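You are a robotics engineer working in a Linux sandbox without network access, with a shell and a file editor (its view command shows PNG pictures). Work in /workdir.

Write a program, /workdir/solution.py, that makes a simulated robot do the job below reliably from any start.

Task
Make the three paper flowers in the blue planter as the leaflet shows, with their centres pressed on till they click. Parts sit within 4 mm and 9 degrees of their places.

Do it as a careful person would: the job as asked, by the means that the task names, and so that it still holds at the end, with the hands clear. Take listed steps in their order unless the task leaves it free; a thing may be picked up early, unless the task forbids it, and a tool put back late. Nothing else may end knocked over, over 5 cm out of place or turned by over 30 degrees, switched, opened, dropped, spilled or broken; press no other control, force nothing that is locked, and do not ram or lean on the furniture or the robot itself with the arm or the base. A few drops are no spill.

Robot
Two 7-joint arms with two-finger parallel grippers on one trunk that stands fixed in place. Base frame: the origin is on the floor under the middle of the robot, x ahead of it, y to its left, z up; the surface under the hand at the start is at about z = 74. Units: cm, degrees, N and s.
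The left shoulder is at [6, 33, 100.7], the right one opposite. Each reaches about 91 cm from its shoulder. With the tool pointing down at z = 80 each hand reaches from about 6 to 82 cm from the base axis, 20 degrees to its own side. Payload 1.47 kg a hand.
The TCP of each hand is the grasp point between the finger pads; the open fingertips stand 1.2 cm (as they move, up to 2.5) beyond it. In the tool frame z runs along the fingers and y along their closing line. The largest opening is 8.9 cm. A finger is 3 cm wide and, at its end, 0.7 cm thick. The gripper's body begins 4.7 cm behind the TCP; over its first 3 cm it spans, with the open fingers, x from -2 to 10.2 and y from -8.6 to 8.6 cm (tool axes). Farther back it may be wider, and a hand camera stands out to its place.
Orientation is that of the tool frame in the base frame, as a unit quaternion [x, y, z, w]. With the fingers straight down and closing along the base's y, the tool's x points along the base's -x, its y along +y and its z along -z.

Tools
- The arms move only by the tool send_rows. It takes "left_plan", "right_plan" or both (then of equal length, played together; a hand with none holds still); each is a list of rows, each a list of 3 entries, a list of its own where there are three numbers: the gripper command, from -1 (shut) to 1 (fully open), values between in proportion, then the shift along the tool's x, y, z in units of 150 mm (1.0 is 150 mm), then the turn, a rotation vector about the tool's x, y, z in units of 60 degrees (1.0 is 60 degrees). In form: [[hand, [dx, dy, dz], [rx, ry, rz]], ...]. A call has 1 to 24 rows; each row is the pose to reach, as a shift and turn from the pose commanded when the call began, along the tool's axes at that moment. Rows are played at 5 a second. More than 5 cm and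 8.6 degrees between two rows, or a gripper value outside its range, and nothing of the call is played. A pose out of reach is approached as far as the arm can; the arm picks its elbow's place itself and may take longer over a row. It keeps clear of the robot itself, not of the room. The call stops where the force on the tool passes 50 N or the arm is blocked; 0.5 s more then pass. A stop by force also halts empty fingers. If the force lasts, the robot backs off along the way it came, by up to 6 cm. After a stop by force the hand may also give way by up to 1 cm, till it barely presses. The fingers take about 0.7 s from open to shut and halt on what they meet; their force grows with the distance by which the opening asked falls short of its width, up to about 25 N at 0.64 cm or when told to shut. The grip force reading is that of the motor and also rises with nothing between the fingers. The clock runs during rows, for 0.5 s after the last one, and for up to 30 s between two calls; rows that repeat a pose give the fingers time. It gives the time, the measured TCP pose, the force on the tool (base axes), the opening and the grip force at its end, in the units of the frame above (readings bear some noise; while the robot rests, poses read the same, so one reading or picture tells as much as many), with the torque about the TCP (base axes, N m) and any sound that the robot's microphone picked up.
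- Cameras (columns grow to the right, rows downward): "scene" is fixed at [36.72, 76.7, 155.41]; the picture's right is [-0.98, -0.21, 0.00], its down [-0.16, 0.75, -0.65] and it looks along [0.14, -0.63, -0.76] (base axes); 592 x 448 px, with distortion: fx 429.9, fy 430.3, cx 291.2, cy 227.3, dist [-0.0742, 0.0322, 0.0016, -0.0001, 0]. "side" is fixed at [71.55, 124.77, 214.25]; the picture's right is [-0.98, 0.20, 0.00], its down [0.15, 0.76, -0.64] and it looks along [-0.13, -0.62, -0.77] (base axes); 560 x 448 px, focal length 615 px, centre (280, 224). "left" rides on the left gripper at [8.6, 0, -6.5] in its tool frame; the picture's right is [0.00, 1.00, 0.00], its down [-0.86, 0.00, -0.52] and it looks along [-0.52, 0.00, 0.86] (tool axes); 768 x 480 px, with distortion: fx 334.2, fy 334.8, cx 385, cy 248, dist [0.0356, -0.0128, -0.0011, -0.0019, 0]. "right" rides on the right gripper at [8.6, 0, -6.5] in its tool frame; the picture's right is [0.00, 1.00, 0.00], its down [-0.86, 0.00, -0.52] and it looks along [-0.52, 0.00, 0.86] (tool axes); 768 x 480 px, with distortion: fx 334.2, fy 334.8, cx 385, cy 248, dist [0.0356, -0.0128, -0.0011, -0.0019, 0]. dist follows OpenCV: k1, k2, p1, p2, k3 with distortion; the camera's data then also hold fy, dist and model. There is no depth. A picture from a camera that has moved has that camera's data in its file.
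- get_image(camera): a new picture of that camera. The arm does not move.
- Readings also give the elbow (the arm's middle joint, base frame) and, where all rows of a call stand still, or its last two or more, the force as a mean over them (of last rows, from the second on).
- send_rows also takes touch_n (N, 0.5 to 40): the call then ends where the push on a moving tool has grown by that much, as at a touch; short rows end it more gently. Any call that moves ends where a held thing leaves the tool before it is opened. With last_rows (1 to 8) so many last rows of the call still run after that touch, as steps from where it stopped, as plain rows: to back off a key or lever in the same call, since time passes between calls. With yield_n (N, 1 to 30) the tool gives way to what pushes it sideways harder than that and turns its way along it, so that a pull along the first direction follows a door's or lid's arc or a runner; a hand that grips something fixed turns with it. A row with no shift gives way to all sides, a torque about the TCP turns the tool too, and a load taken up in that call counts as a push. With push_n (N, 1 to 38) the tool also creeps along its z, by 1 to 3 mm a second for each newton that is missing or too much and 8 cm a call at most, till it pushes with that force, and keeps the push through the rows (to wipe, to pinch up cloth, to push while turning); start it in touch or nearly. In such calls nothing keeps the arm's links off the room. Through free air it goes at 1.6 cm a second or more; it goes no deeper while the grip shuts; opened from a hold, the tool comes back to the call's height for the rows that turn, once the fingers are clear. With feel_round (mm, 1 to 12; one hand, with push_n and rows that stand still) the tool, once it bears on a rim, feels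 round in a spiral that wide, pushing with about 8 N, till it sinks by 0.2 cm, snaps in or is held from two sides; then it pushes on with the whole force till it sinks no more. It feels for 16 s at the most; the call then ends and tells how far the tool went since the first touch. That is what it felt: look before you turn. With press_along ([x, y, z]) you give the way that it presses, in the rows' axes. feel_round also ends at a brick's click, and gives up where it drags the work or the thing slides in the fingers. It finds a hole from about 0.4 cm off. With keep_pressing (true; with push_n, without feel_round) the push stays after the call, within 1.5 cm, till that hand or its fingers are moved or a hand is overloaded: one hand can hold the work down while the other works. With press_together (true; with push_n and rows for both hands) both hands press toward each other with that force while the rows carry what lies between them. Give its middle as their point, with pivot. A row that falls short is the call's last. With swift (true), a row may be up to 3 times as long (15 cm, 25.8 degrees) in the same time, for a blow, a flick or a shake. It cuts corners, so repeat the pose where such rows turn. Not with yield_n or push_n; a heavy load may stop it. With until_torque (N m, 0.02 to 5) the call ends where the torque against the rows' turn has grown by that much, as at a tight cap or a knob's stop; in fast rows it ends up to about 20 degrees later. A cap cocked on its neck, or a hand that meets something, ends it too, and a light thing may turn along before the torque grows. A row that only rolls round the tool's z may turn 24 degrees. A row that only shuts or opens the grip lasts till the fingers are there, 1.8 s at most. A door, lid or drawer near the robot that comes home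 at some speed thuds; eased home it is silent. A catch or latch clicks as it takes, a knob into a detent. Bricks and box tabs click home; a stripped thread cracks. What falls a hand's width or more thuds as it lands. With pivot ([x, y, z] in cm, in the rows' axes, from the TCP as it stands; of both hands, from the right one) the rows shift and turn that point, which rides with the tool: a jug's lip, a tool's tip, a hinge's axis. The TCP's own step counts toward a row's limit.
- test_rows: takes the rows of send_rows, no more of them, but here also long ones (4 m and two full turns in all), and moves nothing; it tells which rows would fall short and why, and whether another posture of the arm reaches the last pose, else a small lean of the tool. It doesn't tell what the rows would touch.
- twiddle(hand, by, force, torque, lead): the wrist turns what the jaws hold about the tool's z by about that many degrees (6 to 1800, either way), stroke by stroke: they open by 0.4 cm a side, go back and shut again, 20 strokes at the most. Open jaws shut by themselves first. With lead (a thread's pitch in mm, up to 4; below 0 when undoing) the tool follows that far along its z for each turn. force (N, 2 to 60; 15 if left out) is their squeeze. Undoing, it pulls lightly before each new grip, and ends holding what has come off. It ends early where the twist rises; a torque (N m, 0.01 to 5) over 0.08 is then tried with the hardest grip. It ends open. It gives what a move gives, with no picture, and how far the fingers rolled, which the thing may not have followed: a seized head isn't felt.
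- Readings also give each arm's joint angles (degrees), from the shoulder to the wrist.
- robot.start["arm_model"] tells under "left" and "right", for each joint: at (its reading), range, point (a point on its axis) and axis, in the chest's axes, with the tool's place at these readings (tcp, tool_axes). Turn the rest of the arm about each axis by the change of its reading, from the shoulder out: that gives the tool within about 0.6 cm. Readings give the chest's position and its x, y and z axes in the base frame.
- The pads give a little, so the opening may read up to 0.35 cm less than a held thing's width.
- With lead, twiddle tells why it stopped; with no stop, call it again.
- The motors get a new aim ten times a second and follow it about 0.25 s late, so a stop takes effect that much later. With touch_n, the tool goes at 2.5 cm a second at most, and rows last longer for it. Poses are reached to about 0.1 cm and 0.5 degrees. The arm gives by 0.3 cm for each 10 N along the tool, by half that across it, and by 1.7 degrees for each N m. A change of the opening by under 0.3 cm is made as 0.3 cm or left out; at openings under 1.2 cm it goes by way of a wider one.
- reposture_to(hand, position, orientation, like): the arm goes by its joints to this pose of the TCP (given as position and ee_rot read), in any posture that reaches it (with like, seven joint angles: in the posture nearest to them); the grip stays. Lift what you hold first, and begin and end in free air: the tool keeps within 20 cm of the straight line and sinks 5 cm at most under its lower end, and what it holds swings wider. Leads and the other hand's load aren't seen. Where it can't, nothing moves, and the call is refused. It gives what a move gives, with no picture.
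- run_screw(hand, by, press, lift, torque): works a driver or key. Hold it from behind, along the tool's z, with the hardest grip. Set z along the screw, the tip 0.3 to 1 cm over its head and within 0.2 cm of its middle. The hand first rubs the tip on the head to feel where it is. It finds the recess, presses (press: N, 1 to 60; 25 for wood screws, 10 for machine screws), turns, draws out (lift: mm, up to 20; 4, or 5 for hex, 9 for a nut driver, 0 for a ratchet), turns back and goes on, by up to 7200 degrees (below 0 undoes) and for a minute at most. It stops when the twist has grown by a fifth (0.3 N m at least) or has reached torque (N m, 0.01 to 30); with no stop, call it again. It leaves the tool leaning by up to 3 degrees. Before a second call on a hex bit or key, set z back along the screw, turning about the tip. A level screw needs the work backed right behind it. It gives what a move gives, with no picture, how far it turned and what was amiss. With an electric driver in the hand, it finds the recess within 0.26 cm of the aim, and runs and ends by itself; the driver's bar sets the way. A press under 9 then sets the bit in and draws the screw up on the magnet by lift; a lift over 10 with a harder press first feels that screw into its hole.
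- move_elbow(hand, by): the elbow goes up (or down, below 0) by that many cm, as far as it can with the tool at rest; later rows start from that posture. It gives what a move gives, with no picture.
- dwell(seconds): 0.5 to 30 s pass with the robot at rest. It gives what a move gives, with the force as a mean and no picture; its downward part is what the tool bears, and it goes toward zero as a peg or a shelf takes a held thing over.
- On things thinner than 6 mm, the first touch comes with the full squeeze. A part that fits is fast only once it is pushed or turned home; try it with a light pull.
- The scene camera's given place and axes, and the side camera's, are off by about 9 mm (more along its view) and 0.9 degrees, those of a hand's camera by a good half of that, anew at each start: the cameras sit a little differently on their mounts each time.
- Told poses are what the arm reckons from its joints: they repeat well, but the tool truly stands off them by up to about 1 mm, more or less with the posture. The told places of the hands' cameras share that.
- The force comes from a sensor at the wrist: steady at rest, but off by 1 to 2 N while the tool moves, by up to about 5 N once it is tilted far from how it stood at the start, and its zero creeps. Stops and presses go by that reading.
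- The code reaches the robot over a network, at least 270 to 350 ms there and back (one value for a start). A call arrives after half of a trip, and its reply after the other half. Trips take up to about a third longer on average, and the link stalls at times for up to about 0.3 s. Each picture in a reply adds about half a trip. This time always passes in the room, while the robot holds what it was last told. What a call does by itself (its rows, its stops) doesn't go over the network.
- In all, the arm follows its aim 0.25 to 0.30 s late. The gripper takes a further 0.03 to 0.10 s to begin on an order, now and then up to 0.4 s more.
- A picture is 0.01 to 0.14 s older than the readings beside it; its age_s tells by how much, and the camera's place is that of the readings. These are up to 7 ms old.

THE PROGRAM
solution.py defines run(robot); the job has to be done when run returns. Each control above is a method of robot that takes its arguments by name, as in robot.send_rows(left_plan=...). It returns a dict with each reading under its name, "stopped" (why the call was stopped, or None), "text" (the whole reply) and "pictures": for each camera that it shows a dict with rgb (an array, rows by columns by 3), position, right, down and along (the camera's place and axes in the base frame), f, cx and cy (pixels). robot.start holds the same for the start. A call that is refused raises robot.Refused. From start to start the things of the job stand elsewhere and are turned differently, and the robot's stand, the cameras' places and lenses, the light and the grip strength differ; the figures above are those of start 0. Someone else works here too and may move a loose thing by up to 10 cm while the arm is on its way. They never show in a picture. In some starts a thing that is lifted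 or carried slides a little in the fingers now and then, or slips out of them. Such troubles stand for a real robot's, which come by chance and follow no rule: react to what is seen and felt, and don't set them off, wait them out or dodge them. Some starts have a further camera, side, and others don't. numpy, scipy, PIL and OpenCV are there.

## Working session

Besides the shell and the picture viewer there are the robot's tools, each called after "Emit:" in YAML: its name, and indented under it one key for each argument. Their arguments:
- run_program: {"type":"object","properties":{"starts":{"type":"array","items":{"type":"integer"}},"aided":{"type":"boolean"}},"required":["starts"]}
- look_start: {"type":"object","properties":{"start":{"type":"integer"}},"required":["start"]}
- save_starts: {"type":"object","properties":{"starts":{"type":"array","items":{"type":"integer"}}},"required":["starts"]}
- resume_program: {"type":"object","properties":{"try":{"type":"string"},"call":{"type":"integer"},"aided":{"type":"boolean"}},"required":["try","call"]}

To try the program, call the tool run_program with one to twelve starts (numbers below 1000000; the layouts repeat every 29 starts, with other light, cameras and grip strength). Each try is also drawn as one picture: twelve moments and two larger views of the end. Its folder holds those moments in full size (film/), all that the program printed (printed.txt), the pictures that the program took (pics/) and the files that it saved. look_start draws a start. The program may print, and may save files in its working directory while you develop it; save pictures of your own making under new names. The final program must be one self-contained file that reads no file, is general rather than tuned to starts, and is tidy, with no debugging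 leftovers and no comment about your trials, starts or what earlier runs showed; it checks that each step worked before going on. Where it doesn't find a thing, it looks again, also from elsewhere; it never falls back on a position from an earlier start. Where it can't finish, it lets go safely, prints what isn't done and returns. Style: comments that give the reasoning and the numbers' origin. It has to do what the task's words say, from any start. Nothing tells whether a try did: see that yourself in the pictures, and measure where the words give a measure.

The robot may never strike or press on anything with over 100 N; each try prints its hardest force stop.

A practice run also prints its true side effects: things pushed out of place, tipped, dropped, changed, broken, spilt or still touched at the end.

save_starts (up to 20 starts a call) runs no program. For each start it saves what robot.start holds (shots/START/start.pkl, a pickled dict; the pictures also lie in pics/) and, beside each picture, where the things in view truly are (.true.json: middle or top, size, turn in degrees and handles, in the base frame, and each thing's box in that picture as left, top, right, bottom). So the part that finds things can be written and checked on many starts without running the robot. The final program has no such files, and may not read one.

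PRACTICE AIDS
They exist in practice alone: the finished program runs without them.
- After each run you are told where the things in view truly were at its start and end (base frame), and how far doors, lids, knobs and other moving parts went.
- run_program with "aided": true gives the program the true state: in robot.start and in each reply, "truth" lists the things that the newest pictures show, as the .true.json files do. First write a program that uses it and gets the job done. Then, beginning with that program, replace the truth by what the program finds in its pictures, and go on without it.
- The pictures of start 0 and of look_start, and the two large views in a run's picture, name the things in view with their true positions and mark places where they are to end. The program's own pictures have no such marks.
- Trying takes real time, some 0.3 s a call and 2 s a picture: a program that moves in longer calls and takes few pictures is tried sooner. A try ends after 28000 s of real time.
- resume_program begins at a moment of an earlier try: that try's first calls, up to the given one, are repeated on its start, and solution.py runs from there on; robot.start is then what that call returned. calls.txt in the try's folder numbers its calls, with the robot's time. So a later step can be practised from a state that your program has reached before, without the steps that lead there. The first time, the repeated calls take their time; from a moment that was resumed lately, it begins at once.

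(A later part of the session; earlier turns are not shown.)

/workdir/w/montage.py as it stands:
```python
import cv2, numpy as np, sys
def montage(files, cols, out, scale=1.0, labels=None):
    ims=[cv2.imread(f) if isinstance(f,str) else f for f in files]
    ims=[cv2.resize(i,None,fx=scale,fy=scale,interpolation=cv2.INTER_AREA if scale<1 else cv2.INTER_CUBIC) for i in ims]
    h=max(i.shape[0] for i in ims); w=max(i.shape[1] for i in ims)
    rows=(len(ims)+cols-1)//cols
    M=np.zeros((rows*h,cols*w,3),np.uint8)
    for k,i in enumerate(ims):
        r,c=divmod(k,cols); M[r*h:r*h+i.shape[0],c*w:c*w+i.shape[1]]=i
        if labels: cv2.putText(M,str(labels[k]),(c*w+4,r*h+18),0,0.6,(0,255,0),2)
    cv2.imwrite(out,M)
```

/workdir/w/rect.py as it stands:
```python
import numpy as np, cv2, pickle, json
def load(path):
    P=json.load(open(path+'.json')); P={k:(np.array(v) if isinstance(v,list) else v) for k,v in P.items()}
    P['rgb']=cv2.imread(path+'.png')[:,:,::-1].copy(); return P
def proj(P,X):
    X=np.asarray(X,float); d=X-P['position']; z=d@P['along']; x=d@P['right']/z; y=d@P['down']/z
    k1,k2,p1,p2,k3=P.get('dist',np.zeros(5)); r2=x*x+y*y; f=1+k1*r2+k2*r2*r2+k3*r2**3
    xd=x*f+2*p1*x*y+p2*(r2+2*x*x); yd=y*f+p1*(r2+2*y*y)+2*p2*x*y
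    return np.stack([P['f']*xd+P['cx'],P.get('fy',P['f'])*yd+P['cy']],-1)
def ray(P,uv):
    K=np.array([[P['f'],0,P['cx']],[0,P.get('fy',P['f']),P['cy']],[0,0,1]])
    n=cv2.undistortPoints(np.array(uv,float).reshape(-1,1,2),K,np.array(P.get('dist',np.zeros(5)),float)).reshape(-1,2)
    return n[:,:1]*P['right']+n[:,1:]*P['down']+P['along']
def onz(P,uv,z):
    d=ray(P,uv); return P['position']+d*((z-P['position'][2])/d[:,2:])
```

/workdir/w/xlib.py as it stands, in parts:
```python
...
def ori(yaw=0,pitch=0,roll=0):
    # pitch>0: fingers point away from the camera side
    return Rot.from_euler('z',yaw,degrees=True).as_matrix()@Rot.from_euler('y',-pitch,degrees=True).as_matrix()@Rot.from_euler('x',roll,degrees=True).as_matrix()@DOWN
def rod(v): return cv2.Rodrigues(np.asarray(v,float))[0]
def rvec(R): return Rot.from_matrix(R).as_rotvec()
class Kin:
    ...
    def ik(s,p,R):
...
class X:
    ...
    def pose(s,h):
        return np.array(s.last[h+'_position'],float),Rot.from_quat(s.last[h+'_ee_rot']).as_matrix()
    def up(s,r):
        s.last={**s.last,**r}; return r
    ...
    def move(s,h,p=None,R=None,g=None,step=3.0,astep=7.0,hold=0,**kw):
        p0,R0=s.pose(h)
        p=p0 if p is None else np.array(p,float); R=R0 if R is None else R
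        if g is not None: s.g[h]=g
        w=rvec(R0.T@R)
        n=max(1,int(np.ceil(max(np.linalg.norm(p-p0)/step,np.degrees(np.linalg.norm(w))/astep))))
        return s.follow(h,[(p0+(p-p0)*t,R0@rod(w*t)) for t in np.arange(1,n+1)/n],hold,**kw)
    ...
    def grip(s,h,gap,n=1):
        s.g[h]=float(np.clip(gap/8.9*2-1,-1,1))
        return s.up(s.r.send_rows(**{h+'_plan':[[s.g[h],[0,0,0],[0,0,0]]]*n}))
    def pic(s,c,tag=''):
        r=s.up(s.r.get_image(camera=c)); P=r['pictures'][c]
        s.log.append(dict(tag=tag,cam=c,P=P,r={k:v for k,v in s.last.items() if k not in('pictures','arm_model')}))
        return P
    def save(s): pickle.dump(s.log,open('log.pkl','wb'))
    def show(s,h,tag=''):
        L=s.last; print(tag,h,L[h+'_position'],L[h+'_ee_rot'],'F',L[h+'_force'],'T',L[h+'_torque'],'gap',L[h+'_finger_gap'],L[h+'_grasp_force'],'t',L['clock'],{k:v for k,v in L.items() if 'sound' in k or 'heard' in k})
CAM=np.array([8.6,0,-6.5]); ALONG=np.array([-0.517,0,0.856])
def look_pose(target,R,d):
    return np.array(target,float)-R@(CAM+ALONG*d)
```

```bash
cd /workdir/w; cat >> xlib.py <<'E'
def rp(x,h,p,R):
    k=x.k[h]; p=np.array(p,float); q=k.ik(p,R)
    if q is None or abs(q[6])>172: print('NOIK',h,p,q); return None
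    t=x.last['clock']
    try: r=x.up(x.r.reposture_to(hand=h,position=list(map(float,p)),orientation=list(map(float,Rot.from_matrix(R).as_quat())),like=list(map(float,q))))
    except x.r.Refused as e: print('REFUSED',h,p,e); return None
    print('rp',h,p,'dq',(np.array(r[h+'_joint angles'])-q).round(),'err',(x.pose(h)[0]-p).round(2),np.degrees(rvec(x.pose(h)[1]@R.T)).round(1),'dt',round(r['clock']-t,1),r['stopped'])
    return r
E
cat > e4.py <<'E'
def run(robot):
    x=X(robot)
    rp(x,'left',[35,45,100],ori(60))
    rp(x,'right',[40,-25,95],ori(-20))
    def views(h,C,tag,vs,up=92):
        for yaw,pit,d in vs:
            R=ori(yaw,pit); p=look_pose(np.array(C)+[0,0,0],R,d)
            if pit>20: p=np.array(C)+R@np.array([0,0,0.])+[-3*np.cos(np.radians(yaw)),-3*np.sin(np.radians(yaw)),5.0]
            if rp(x,h,[p[0],p[1],max(up,p[2])],R):
                x.move(h,p,R); x.pic(h,tag); x.move(h,[p[0],p[1],max(up,p[2])])
    views('right',[51.5,-44.2,74.7],'leaf',[(-24-20,-31,16),(-24-90,0,16),(-24-20,35,14),(-114,35,14),(-69,35,14)],88)
    views('right',[45.8,-26.7,75.4],'small',[(-180,-31,16),(-90,0,16),(-20,35,14),(-110,35,14)],88)
    views('right',[56.3,-20,75.4],'small2',[(-180,-31,16),(-90,0,16),(-10,35,14)],88)
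    views('right',[60.5,-1.1,74.8],'centre',[(-180,-31,16),(-90,0,17),(-150,0,16)],88)
    rp(x,'right',[40,-25,95],ori(-20))
    views('left',[45.8,32.5,75.5],'large',[(180,-31,16),(30,0,16),(25,35,14),(60,35,14)],96)
    rp(x,'left',[40,23.5,96],ori(0,35)); x.move('left',[42,23.5,84],ori(0,35)); x.pic('left','stem')
    x.move('left',[43,22,88],ori(10,35)); x.pic('left','stem')
    x.move('left',[40,23.5,96],ori(0,35));
    x.save()
E
cat xlib.py e4.py > ../solution.py
```

```text
(no output)
```

Emit:
run_program:
  starts: [3]

```text
start 3: the program ran to its end; ended at 147 s after 85 calls; force stops 0; side effects: none; picture: runs/009_start3/film.png
truly, at the start (base frame, cm): flower planter middle [53.5, 4.5, 76.3], turned -90.0 degrees; short stem middle [49.9, 23.5, 81.6], turned 90.0 degrees; leaf pair middle [44.4, -35.0, 75.0], turned 40.0 degrees; large petal ring middle [45.8, 32.5, 75.5], turned 123.0 degrees; small petal ring middle [56.3, -20.0, 75.4], turned -40.0 degrees; tall stem middle [71.1, 23.5, 83.6], turned 90.0 degrees; leaf pair middle [51.5, -44.2, 74.7], turned -24.0 degrees; large petal ring middle [71.1, 34.5, 75.5], turned 90.0 degrees; small petal ring middle [45.8, -26.7, 75.4], turned -13.0 degrees; short stem middle [60.5, 23.5, 81.6], turned 90.0 degrees; leaf pair middle [56.3, -35.6, 75.5], turned 179.0 degrees; large petal ring middle [60.5, 34.5, 75.5], turned 90.0 degrees; small petal ring middle [68.1, -24.8, 75.5], turned 147.0 degrees; flower centre middle [61.0, -9.4, 74.8], turned -20.0 degrees; flower centre middle [60.5, -1.1, 74.8], turned 42.0 degrees; flower centre middle [69.9, 7.6, 74.8], turned -130.0 degrees
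truly, at the end (base frame, cm): flower planter middle [53.5, 4.5, 76.3], turned -90.0 degrees; short stem middle [49.9, 23.5, 81.6], turned 91.0 degrees; leaf pair middle [44.4, -35.0, 75.0], turned 40.0 degrees; large petal ring middle [45.8, 32.5, 75.5], turned 123.0 degrees; small petal ring middle [49.9, -19.5, 75.4], turned -37.0 degrees; tall stem middle [71.1, 23.5, 83.6], turned 90.0 degrees; leaf pair middle [51.5, -44.2, 74.7], turned -24.0 degrees; large petal ring middle [71.1, 34.5, 75.5], turned 90.0 degrees; small petal ring middle [45.8, -26.7, 75.4], turned -13.0 degrees; short stem middle [60.5, 23.5, 81.6], turned 90.0 degrees; leaf pair middle [56.3, -35.6, 75.5], turned 179.0 degrees; large petal ring middle [60.5, 34.5, 75.5], turned 90.0 degrees; small petal ring middle [68.1, -24.8, 75.5], turned 147.0 degrees; flower centre middle [61.0, -9.4, 74.8], turned -20.0 degrees; flower centre middle [60.5, -1.1, 74.8], turned 42.0 degrees; flower centre middle [69.9, 7.6, 74.8], turned -130.0 degrees
 ] dt 2.4 None
rp right [ 54.368 -46.97   88.   ] dq [-1. -0.  1.  0. -1. -0.  0.] err [-0.02 -0.02  0.05] [-0.  -0.1  0.1] dt 2.4 None
rp right [ 51.367 -44.5    88.   ] dq [ 2. -0. -2.  0.  0.  0.  0.] err [-0.04  0.06 -0.02] [ 0.   0.  -0.1] dt 2.7 None
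rp right [ 49.342 -42.116  88.   ] dq [ 0.  0. -0. -0. -0.  0.  0.] err [-0.04  0.04 -0.04] [-0.1  0.1 -0.1] dt 2.5 None
rp right [ 52.72  -41.459  88.   ] dq [-0. -0.  0. -0.  0.  0. -0.] err [-0.03 -0.    0.03] [0.  0.1 0. ] dt 2.2 None
rp right [ 50.425 -41.399  88.   ] dq [ 0. -0.  0.  0. -0.  0.  0.] err [-0.04  0.02 -0.02] [-0.2 -0.   0.1] dt 1.8 None
rp right [ 41.813 -26.7    88.   ] dq [ 0. -0. -0. -0. -0.  0.  0.] err [ 0.01 -0.06  0.01] [-0.1  0.   0.1] dt 3.2 None
rp right [ 45.8   -27.028  88.   ] dq [ 3.  0. -3. -0. -0.  0.  1.] err [ 0.07 -0.01 -0.01] [-0.   0.2 -0.3] dt 4.1 None
rp right [ 42.981 -25.674  88.   ] dq [ 0. -0. -0.  0. -0.  0.  0.] err [-0.03  0.01 -0.02] [-0.1 -0.1 -0.1] dt 2.4 None
rp right [ 46.826 -23.881  88.   ] dq [-1. -0.  1. -0. -0.  0.  0.] err [0.03 0.07 0.02] [ 0.  -0.1  0.1] dt 2.3 None
rp right [ 52.313 -20.     88.   ] dq [ 8.  0. -8. -0. -0.  0.  0.] err [-0.   -0.02 -0.02] [-0.1  0.1  0.1] dt 2.8 None
rp right [ 56.3   -20.328  88.   ] dq [-1.  0.  1. -0. -0.  0.  0.] err [0.04 0.01 0.  ] [ 0.2  0.2 -0.2] dt 3.8 None
rp right [ 53.346 -19.479  88.   ] dq [ 2. -0. -1.  0.  0.  0. -0.] err [-0.03  0.01  0.03] [-0.1 -0.  -0. ] dt 2.5 None
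rp right [56.513 -1.1   88.   ] dq [ 2. -0. -2. -0.  1. -0. -0.] err [-0.    0.06  0.02] [-0.1 -0.1 -0. ] dt 4.3 None
rp right [60.5   -0.911 88.   ] dq [-0.  0.  0. -0. -0.  0.  0.] err [0.03 0.02 0.01] [-0.1  0.1 -0.1] dt 3.7 None
rp right [60.216 -1.264 88.   ] dq [ 0.  0. -0. -0.  0.  0.  0.] err [-0.01 -0.06 -0.04] [-0.1  0.1 -0.3] dt 2.3 None
rp right [ 40. -25.  95.] dq [ 2. -0. -2.  0. -1. -0.  0.] err [-0.02 -0.02 -0.03] [ 0.2 -0.2  0.2] dt 4.0 None
rp left [41.813 32.5   96.   ] dq [-0.  0.  0. -0. -0.  0. -0.] err [-0.01  0.03 -0.01] [ 0.   0.1 -0.1] dt 4.0 None
rp left [46.084 32.664 96.   ] dq [ 2. -0. -2.  0. -1. -0.  1.] err [-0.03 -0.01  0.01] [ 0.  -0.1  0. ] dt 4.2 None
rp left [43.081 31.232 96.   ] dq [ 1. -0. -1.  0. -1.  0.  1.] err [-0.08 -0.03 -0.02] [ 0.  -0.2 -0.1] dt 1.9 None
rp left [44.3   29.902 96.   ] dq [-1. -0.  1.  0.  0. -0. -0.] err [ 0.   -0.   -0.01] [-0.1 -0.1 -0. ] dt 2.0 None
rp left [40.  23.5 96. ] dq [ 1. -0. -2. -0. -2.  0.  1.] err [ 0.01 -0.01 -0.02] [-0.2 -0.  -0.2] dt 2.6 None
```

```bash
cd /workdir/w; python3 - <<'E'
from xlib import *
from montage import montage
L=pickle.load(open('../runs/009_start3/log.pkl','rb'))
montage([e['P']['rgb'][100:400,210:560,::-1].copy() for e in L],6,'m0.png',0.9,[f"{i} {e['tag']}" for i,e in enumerate(L)])
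E
```

```text
(no output)
```

View /workdir/w/m0.png

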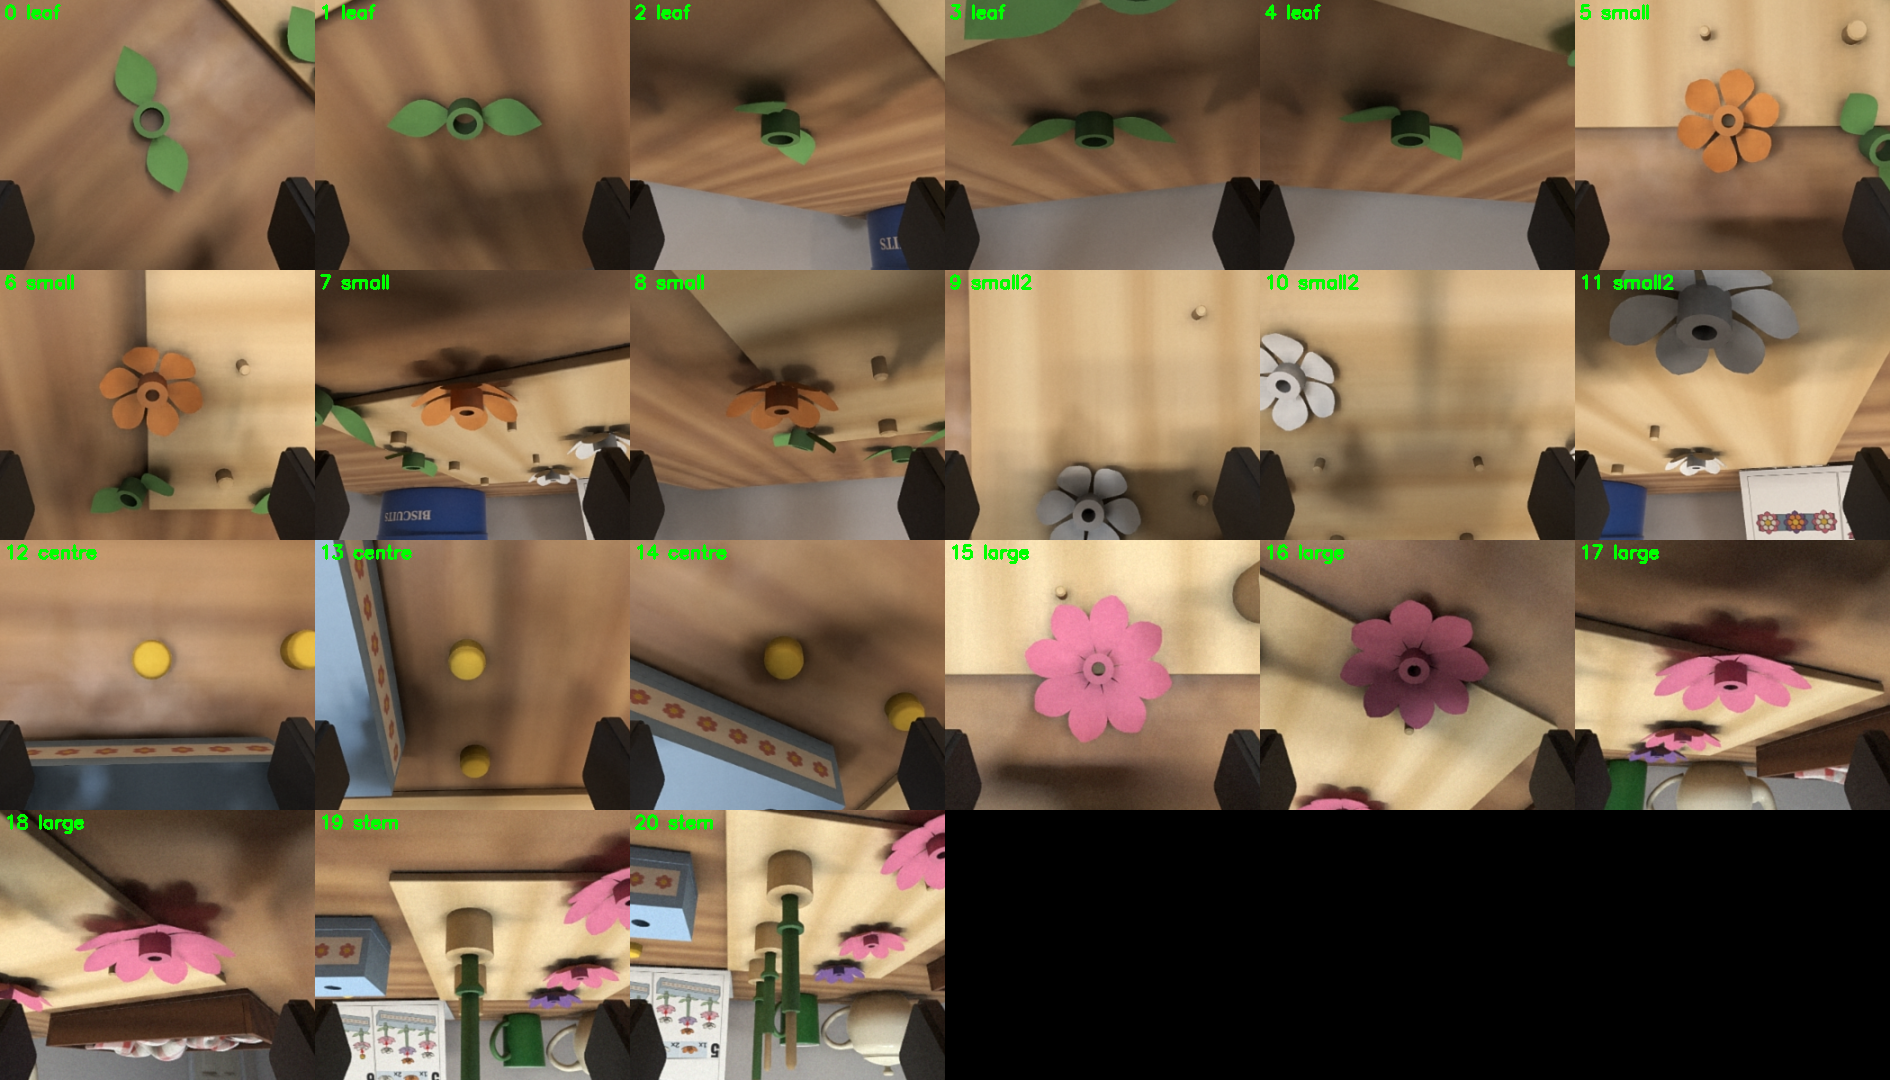

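```bash
cd /workdir/w; cat > calib3.py <<'E'
from xlib import *
from rect import *
RC=np.array([[0,1,0],[-0.8562,0,-0.5166],[-0.5166,0,0.8562]]).T
CAL={'right':np.r_[-0.599,0.065,-0.308,np.radians([-0.275,0.956,0.584])],'left':np.r_[-0.179,0.154,-0.177,np.radians([-0.571,0.14,-0.224])]}
def fix(e):
    t=CAL[e['cam']]; P=dict(e['P']); Rc=np.array([P['right'],P['down'],P['along']]).T
    P['position']=P['position']+Rc@RC.T@t[:3]; Rc=Rc@rod(t[3:6]); P['right'],P['down'],P['along']=Rc.T; return P
def slab(P,o,u,v,ur,vr,S=80,grid=True):
    a,b=np.meshgrid(np.arange(ur[0],ur[1],1/S),np.arange(vr[1],vr[0],-1/S))
    uv=proj(P,np.array(o)+a[...,None]*np.array(u)+b[...,None]*np.array(v)).astype(np.float32)
    im=cv2.remap(P['rgb'][:,:,::-1].copy(),uv[...,0],uv[...,1],cv2.INTER_CUBIC)
    im=np.clip(255*(im/255.)**0.7,0,255).astype(np.uint8)
    if grid:
        for i in np.arange(np.ceil(ur[0]),ur[1],1):
            for j in np.arange(np.ceil(vr[0]),vr[1],1): cv2.drawMarker(im,(int((i-ur[0])*S),int((vr[1]-j)*S)),(255,0,0) if i or j else (0,0,255),0,8)
    return im
E
python3 - <<'E'
from calib3 import *
from montage import montage
L=pickle.load(open('../runs/009_start3/log.pkl','rb'))
def d(a): return [np.cos(np.radians(a)),np.sin(np.radians(a)),0]
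Z=[0,0,1]
ims=[slab(fix(L[0]),[51.5,-44.2,74.7],d(-24),d(66),(-4.5,4.5),(-2.5,2.5),65),
slab(fix(L[5]),[45.8,-26.7,75.6],d(-13),d(77),(-4.5,4.5),(-3,3),65),
slab(fix(L[15]),[45.8,32.5,75.7],d(123),d(213),(-4.5,4.5),(-2,4),65),
slab(fix(L[3]),[51.5,-44.2,74.0],d(-24),Z,(-4.5,4.5),(-1,3),65),
slab(fix(L[8]),[45.8,-26.7,74.8],d(-20),Z,(-4.5,4.5),(-1,3),65),
slab(fix(L[17]),[45.8,32.5,74.8],d(115),Z,(-4.5,4.5),(-1,3),65)]
montage(ims,3,'m0.png')
ims=[slab(fix(L[i]),[49.9,23.5,74.8],Z,d(a),(-1,14.5),(-1.8,1.8),110) for i,a in((19,90),(20,100))]
montage(ims,1,'m1.png')
E
```

```text
(no output)
```

View /workdir/w/m0.png

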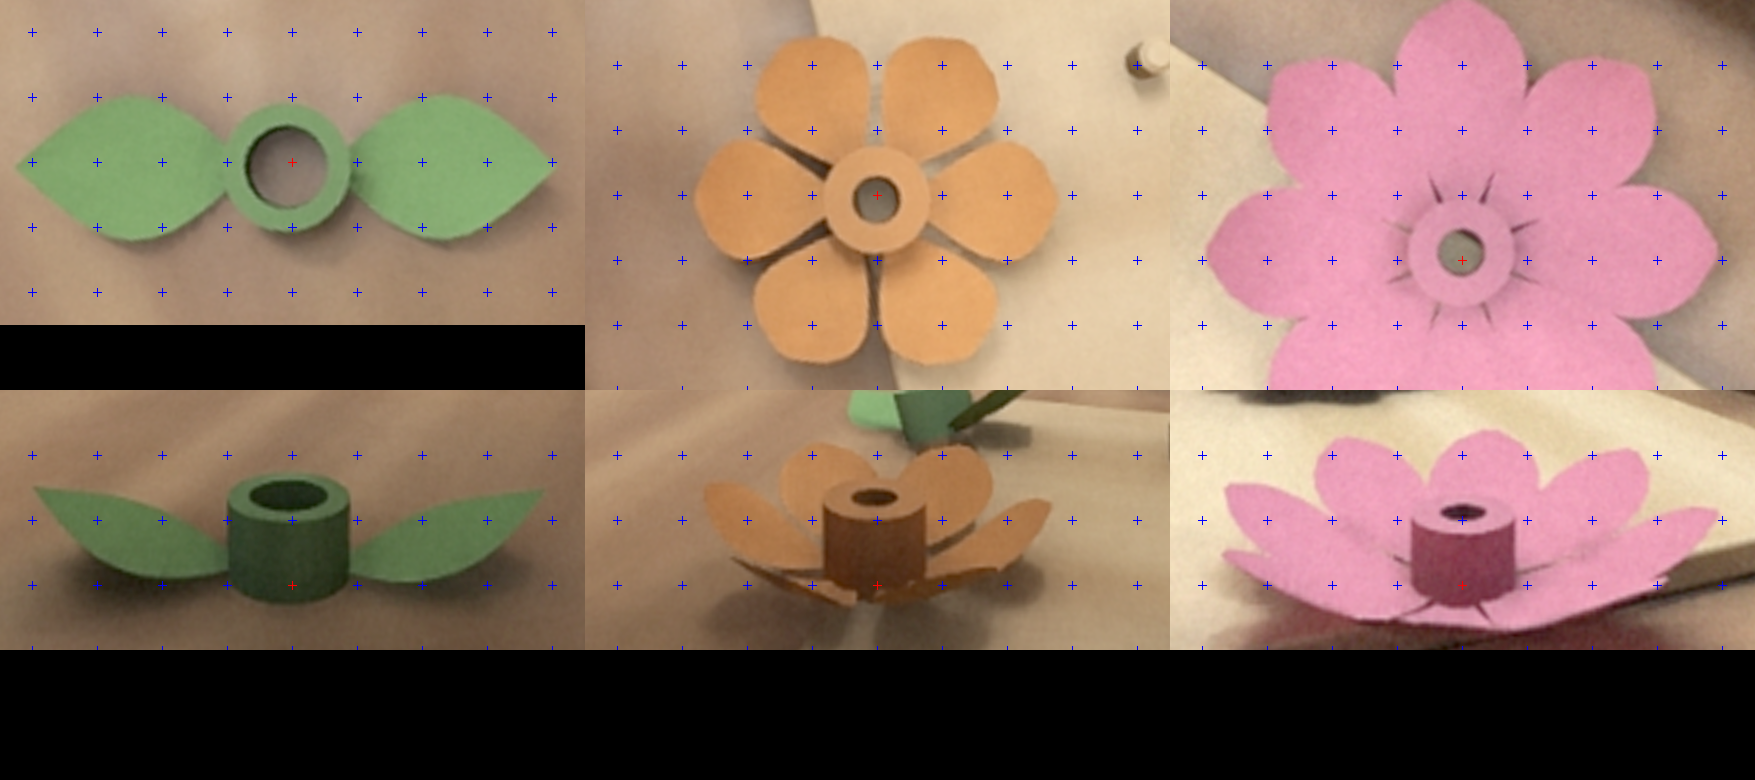

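View /workdir/w/m1.png

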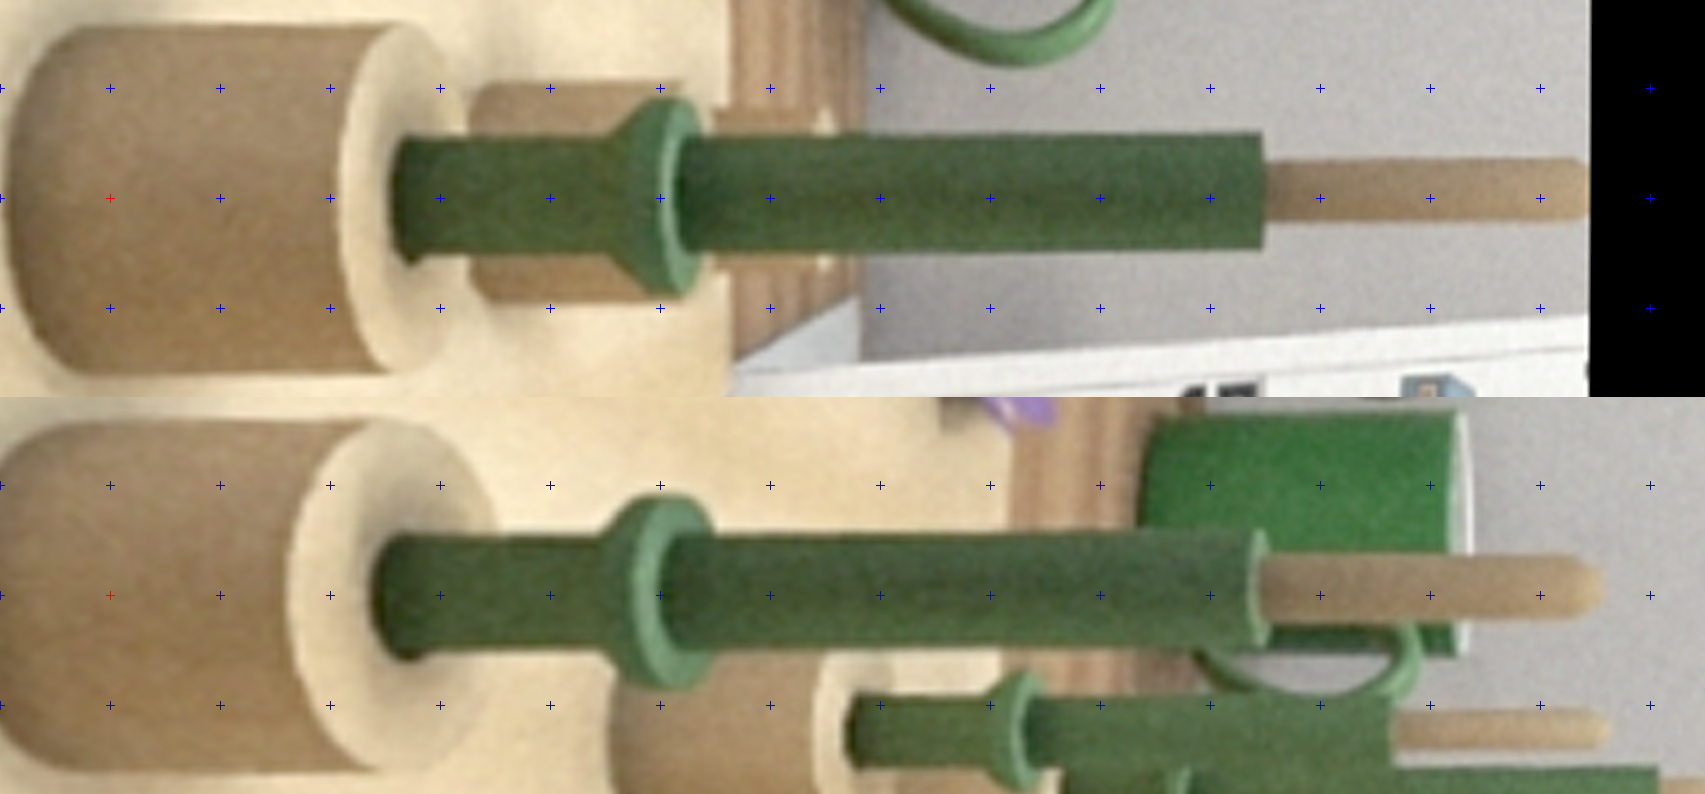

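```bash
cd /workdir/w; cat > e5.py <<'E'
def tr(x,name,near):
    T=[t for t in x.last['truth'] if t['name']==name]
    t=min(T,key=lambda t:np.linalg.norm(np.array(t['centre'][:2])-near[:2])); print('   truth',name,t['centre'],t['yaw'],t['tilt'],t['foot_top_z']); return t
def true_tcp(x,h,P):
    Rc=np.array([P['right'],P['down'],P['along']]).T; R=Rc@np.array([[0,1,0],[-0.8562,0,-0.5166],[-0.5166,0,0.8562]])
    return P['position']-R@CAM
def txt(r): print('   ',r['stopped'],[l for l in r['text'].split('\n') if not any(l.startswith(k) for k in('left','right','chest','clock','truth'))][:3])
def pick(x,h,name,xy,z,R,w,op,up):
    rp(x,h,[xy[0],xy[1],up],R); x.grip(h,op)
    x.move(h,[xy[0],xy[1],z+(5 if 'stem' in name else 2.5)],R); P=x.pic(h,'pre '+name); t=tr(x,name,np.array(xy)); e=true_tcp(x,h,P)-x.pose(h)[0]; print('  e',e)
    p=np.array([*t['centre'][:2],z])-e*[1,1,0]
    x.move(h,p+[0,0,(5 if 'stem' in name else 2.5)],R); r=x.move(h,p,R,step=0.5,touch_n=3); x.show(h,'down'); txt(r)
    if r['stopped']: x.move(h,x.pose(h)[0]+[0,0,0.1])
    r=x.grip(h,w-0.4,2); x.show(h,'shut'); txt(r)
    x.move(h,p+[0,0,5],R,step=1.0); x.show(h,'lift'); x.move(h,[p[0],p[1],up],R)
    return t
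def place(x,h,name,xy,z0,z1,R,up,op,f=4,press=0):
    rp(x,h,[xy[0],xy[1],up],R); x.move(h,[xy[0],xy[1],z0],R); P=x.pic(h,'held '+name); t=tr(x,name,np.array(xy)); e=true_tcp(x,h,P)-x.pose(h)[0]; print('  e',e)
    p=x.pose(h)[0]; p[:2]+=np.array(xy)-t['centre'][:2]
    x.move(h,p,R); r=x.move(h,[p[0],p[1],z1],R,step=0.3,touch_n=f); x.show(h,'placed'); txt(r)
    if press:
        for f in (8,15,25,35):
            r=x.up(x.r.send_rows(**{h+'_plan':[[x.g[h],[0,0,0],[0,0,0]]]*8},push_n=f)); x.show(h,'push'); txt(r)
    x.pic(h,'placed '+name); tr(x,name,np.array(xy))
    r=x.grip(h,op,2); txt(r); x.move(h,[p[0],p[1],up],R,step=1.5); x.pic(h,'after '+name); tr(x,name,np.array(xy))
def run(robot):
    x=X(robot); x.pic('scene')
    rp(x,'right',[40,-25,97],ori(-20))
    H=[53.5,4.5]
    pick(x,'left','short stem',[49.9,23.5],84.9,ori(30),1.04,3,97)
    place(x,'left','short stem',H,90,84.0,ori(30),97,3)
    s=tr(x,'short stem',np.array(H)); top=s['foot_top_z'][1]; H=s['centre'][:2]
    rp(x,'left',[35,40,100],ori(60))
    pick(x,'right','leaf pair',[51.5,-44.2],74.2+2.45,ori(-24),1.86,3.6,97)
    place(x,'right','leaf pair',H,top+3.5,top-4.0,ori(-55),97,3.6)
    rp(x,'right',[40,-25,97],ori(-20))
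    pick(x,'left','large petal ring',[45.8,32.5],75.2+2.45,ori(33),1.6,2.4,97)
    s=tr(x,'short stem',np.array(H))
    place(x,'left','large petal ring',H,top+4,top-1.0,ori(45),97,2.4)
    rp(x,'left',[35,40,100],ori(60))
    pick(x,'right','small petal ring',[45.8,-26.7],75.4+2.45,ori(-13),1.6,2.4,97)
    place(x,'right','small petal ring',H,top+4,top+0.5,ori(-30),97,2.4)
    pick(x,'right','flower centre',[60.5,-1.1],74.3+2.45,ori(-90),2.1,3.4,97)
    place(x,'right','flower centre',H,top+4,top+1,ori(-30),97,3.0,press=1)
    x.save()
E
sed -i "s/^    print('rp',h,p/    if x.verbose or r['stopped']: print('rp',h,p/; s/,{k:v for k,v in L.items() if 'sound' in k or 'heard' in k})/)/" xlib.py; cat xlib.py e5.py > ../solution.py
```

```text
(no output)
```

Emit:
run_program:
  starts: [3]
  aided: true

```text
start 3: the program crashed; ended at 131 s after 76 calls; force stops 0; side effects: none; picture: runs/010_start3/film.png
truly, at the start (base frame, cm): flower planter middle [53.5, 4.5, 76.3], turned -90.0 degrees; short stem middle [49.9, 23.5, 81.6], turned 90.0 degrees; leaf pair middle [44.4, -35.0, 75.0], turned 40.0 degrees; large petal ring middle [45.8, 32.5, 75.5], turned 123.0 degrees; small petal ring middle [56.3, -20.0, 75.4], turned -40.0 degrees; tall stem middle [71.1, 23.5, 83.6], turned 90.0 degrees; leaf pair middle [51.5, -44.2, 74.7], turned -24.0 degrees; large petal ring middle [71.1, 34.5, 75.5], turned 90.0 degrees; small petal ring middle [45.8, -26.7, 75.4], turned -13.0 degrees; short stem middle [60.5, 23.5, 81.6], turned 90.0 degrees; leaf pair middle [56.3, -35.6, 75.5], turned 179.0 degrees; large petal ring middle [60.5, 34.5, 75.5], turned 90.0 degrees; small petal ring middle [68.1, -24.8, 75.5], turned 147.0 degrees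; flower centre middle [61.0, -9.4, 74.8], turned -20.0 degrees; flower centre middle [60.5, -1.1, 74.8], turned 42.0 degrees; flower centre middle [69.9, 7.6, 74.8], turned -130.0 degrees
truly, at the end (base frame, cm): flower planter middle [53.5, 4.5, 76.3], turned -90.0 degrees; short stem middle [53.5, 4.5, 82.0], turned 90.0 degrees; leaf pair middle [44.3, -35.0, 75.0], turned 40.0 degrees; large petal ring middle [53.6, 4.5, 86.4], turned 135.0 degrees; small petal ring middle [56.3, -20.0, 75.4], turned -40.0 degrees; tall stem middle [71.1, 23.5, 83.6], turned 90.0 degrees; leaf pair middle [53.5, 4.4, 81.2], turned -50.0 degrees; large petal ring middle [71.1, 34.5, 75.5], turned 90.0 degrees; small petal ring middle [45.9, -26.6, 75.4], turned -14.0 degrees; short stem middle [60.5, 23.5, 81.6], turned 90.0 degrees; leaf pair middle [56.3, -35.6, 75.5], turned 179.0 degrees; large petal ring middle [60.5, 34.5, 75.5], turned 90.0 degrees; small petal ring middle [68.1, -24.8, 75.5], turned 147.0 degrees; flower centre middle [61.0, -9.4, 74.8], turned -20.0 degrees; flower centre middle [60.5, -1.1, 74.8], turned 42.0 degrees; flower centre middle [69.9, 7.6, 74.8], turned -130.0 degrees
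ine, as far along as the tool got"]
   truth large petal ring [53.7, 4.5, 86.4] 135.0 1 [85.6, 87.2]
    None []
   truth large petal ring [53.6, 4.5, 86.4] 135.0 0 [85.7, 87.2]
   truth small petal ring [45.8, -26.7, 75.4] -13.0 0 [74.8, 76.1]
  e [-0.101 -0.016  0.17 ]
STOP stopped in row 6 (right hand): the force on the tool changed by as much as was asked; the commanded pose now lies on the row's line, as far along as the tool got
down right [45.89, -26.61, 78.24] [0.114, 0.993, -0.001, 0.001] F [0.1, -0.3, 0.1] T [0.03, 0.02, 0.0] gap 2.43 0.0 t 114.6
    stopped in row 6 (right hand): the force on the tool changed by as much as was asked; the commanded pose now lies on the row's line, as far along as the tool got ["stopped in row 6 (right hand): the force on the tool changed by as much as was asked; the commanded pose now lies on the row's line, as far along as the tool got"]
shut right [45.93, -26.62, 78.47] [0.111, 0.994, -0.002, 0.001] F [-0.4, -1.0, 2.6] T [0.02, 0.01, 0.01] gap 1.23 0.6 t 117.3
    None []
lift right [45.82, -26.72, 82.7] [0.115, 0.993, -0.001, 0.002] F [0.0, -0.5, -0.4] T [0.07, 0.0, 0.01] gap 1.23 0.1 t 119.3
   truth small petal ring [56.3, -20.0, 75.4] -40.0 0 [74.8, 76.1]
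  e [-0.075  0.008  0.144]
Traceback (most recent call last):
  File "solution.py", line 132, in run
    place(x,'right','small petal ring',H,top+4,top+0.5,ori(-30),97,2.4)
    ~~~~~^^^^^^^^^^^^^^^^^^^^^^^^^^^^^^^^^^^^^^^^^^^^^^^^^^^^^^^^^^^^^^
  File "solution.py", line 110, in place
    x.move(h,p,R); r=x.move(h,[p[0],p[1],z1],R,step=0.3,touch_n=f); x.show(h,'placed'); txt(r)
                     ~~~~~~^^^^^^^^^^^^^^^^^^^^^^^^^^^^^^^^^^^^^^^
  File "solution.py", line 55, in move
    return s.follow(h,[(p0+(p-p0)*t,R0@rod(w*t)) for t in np.arange(1,n+1)/n],hold,**kw)
           ~~~~~~~~^^^^^^^^^^^^^^^^^^^^^^^^^^^^^^^^^^^^^^^^^^^^^^^^^^^^^^^^^^^^^^^^^^^^^
  File "solution.py", line 46, in follow
    r=s.up(s.r.send_rows(**{h+'_plan':rows},**kw))
           ~~~~~~~~~~~~~^^^^^^^^^^^^^^^^^^^^^^^^^
Refused: row 1 steps farther than a row can; nothing moved
```

```bash
cd /workdir/w; grep -v "^    stopped\|^    None \[\]" ../runs/010_start3/printed.txt | cut -c1-150 | head -42; ls ../runs/010_start3/pics | grep png | tr '\n' ' '; python3 - <<'E'
from montage import *
import glob
F=[f for f in sorted(glob.glob('../runs/010_start3/pics/*.png')) if '000_' not in f and 'scene' not in f]
montage([cv2.imread(f)[130:480,210:560].copy() for f in F],5,'m0.png',0.9,[f[-13:-4] for f in F])
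E
```

```text
   truth short stem [49.9, 23.5, 81.6] 90.0 0 [74.8, 88.4]
  e [-0.017 -0.057 -0.107]
down left [49.94, 23.58, 84.89] [-0.257, 0.966, 0.0, -0.002] F [0.1, 0.1, 0.1] T [-0.01, 0.01, 0.01] gap 3.0 0.0 t 12.7
shut left [49.94, 23.59, 84.92] [-0.257, 0.966, 0.0, -0.001] F [0.0, 0.1, 0.2] T [-0.01, 0.0, 0.01] gap 1.08 16.0 t 14.8
lift left [49.83, 23.58, 89.89] [-0.257, 0.966, 0.0, -0.001] F [-0.1, 0.2, -0.1] T [-0.03, -0.02, 0.01] gap 1.08 15.7 t 16.7
   truth short stem [53.5, 4.3, 86.7] 90.0 1 [79.9, 93.5]
  e [-0.014 -0.084  0.   ]
STOP stopped in row 18 (left hand): the force on the tool changed by as much as was asked; the commanded pose now lies on the row's line, as far along
placed left [53.53, 4.56, 85.31] [-0.255, 0.967, -0.002, 0.001] F [0.0, 0.5, 0.4] T [-0.02, 0.01, 0.0] gap 1.08 15.7 t 29.5
   truth short stem [53.5, 4.5, 82.0] 90.0 0 [75.2, 88.8]
   truth short stem [53.6, 4.5, 82.0] 90.0 0 [75.2, 88.8]
   truth short stem [53.6, 4.5, 82.0] 90.0 0 [75.2, 88.8]
   truth leaf pair [51.5, -44.2, 74.7] -24.0 0 [74.0, 75.3]
  e [-0.118  0.05   0.134]
down right [51.64, -44.26, 76.63] [0.209, 0.978, 0.001, 0.0] F [0.0, -0.1, 0.1] T [0.02, 0.0, 0.03] gap 3.65 0.1 t 47.8
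shut right [51.63, -44.26, 76.65] [0.209, 0.978, 0.001, 0.0] F [0.0, -0.1, 0.2] T [0.02, -0.01, 0.02] gap 1.81 10.7 t 49.9
lift right [51.67, -44.26, 81.69] [0.207, 0.978, 0.001, 0.001] F [-0.1, -0.1, -0.2] T [0.0, -0.03, 0.0] gap 1.81 11.4 t 52.7
   truth leaf pair [53.4, 4.6, 90.3] -55.0 0 [89.6, 91.0]
  e [-0.073 -0.038  0.111]
STOP stopped in row 16 (right hand): the force on the tool changed by as much as was asked; the commanded pose now lies on the row's line, as far alon
placed right [53.84, 4.37, 88.3] [0.461, 0.887, 0.0, 0.0] F [-0.2, -0.3, 0.8] T [0.03, -0.02, 0.0] gap 1.81 12.1 t 64.7
   truth leaf pair [53.7, 4.6, 86.3] -55.0 0 [85.7, 87.0]
   truth leaf pair [53.6, 4.4, 81.2] -50.0 0 [80.5, 81.8]
   truth large petal ring [45.8, 32.5, 75.5] 123.0 0 [74.8, 76.3]
  e [-0.031 -0.143 -0.038]
STOP stopped in row 6 (left hand): the force on the tool changed by as much as was asked; the commanded pose now lies on the row's line, as far along 
down left [45.8, 32.65, 77.93] [-0.283, 0.959, 0.0, 0.0] F [0.1, 0.0, 1.0] T [-0.02, 0.03, 0.0] gap 2.39 0.1 t 81.0
shut left [45.83, 32.64, 78.03] [-0.283, 0.959, 0.0, 0.0] F [0.1, 0.1, 0.2] T [-0.03, 0.0, 0.0] gap 1.6 13.4 t 83.8
lift left [45.84, 32.6, 82.72] [-0.287, 0.958, 0.0, 0.001] F [0.2, 0.1, 0.2] T [-0.02, 0.01, 0.0] gap 1.6 13.7 t 85.7
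   truth short stem [53.5, 4.5, 82.0] 90.0 0 [75.2, 88.8]
   truth large petal ring [53.6, 4.2, 90.3] 135.0 0 [89.6, 91.1]
  e [-0.005 -0.102 -0.048]
STOP stopped in row 16 (left hand): the force on the tool changed by as much as was asked; the commanded pose now lies on the row's line, as far along
placed left [53.75, 4.59, 88.86] [-0.381, 0.925, 0.0, 0.0] F [0.1, 0.2, 1.0] T [-0.04, -0.01, 0.01] gap 1.6 13.4 t 98.5
   truth large petal ring [53.7, 4.5, 86.4] 135.0 1 [85.6, 87.2]
   truth large petal ring [53.6, 4.5, 86.4] 135.0 0 [85.7, 87.2]
   truth small petal ring [45.8, -26.7, 75.4] -13.0 0 [74.8, 76.1]
  e [-0.101 -0.016  0.17 ]
STOP stopped in row 6 (right hand): the force on the tool changed by as much as was asked; the commanded pose now lies on the row's line, as far along
down right [45.89, -26.61, 78.24] [0.114, 0.993, -0.001, 0.001] F [0.1, -0.3, 0.1] T [0.03, 0.02, 0.0] gap 2.43 0.0 t 114.6
shut right [45.93, -26.62, 78.47] [0.111, 0.994, -0.002, 0.001] F [-0.4, -1.0, 2.6] T [0.02, 0.01, 0.01] gap 1.23 0.6 t 117.3
lift right [45.82, -26.72, 82.7] [0.115, 0.993, -0.001, 0.002] F [0.0, -0.5, -0.4] T [0.07, 0.0, 0.01] gap 1.23 0.1 t 119.3
000_left.png 000_right.png 000_scene.png 000_side.png 001_scene.png 007_left.png 017_left.png 022_left.png 025_left.png 032_right.png 042_right.png 046_right.png 050_right.png 057_left.png 068_left.png 073_left.png 076_left.png 082_right.png 094_right.png 
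```

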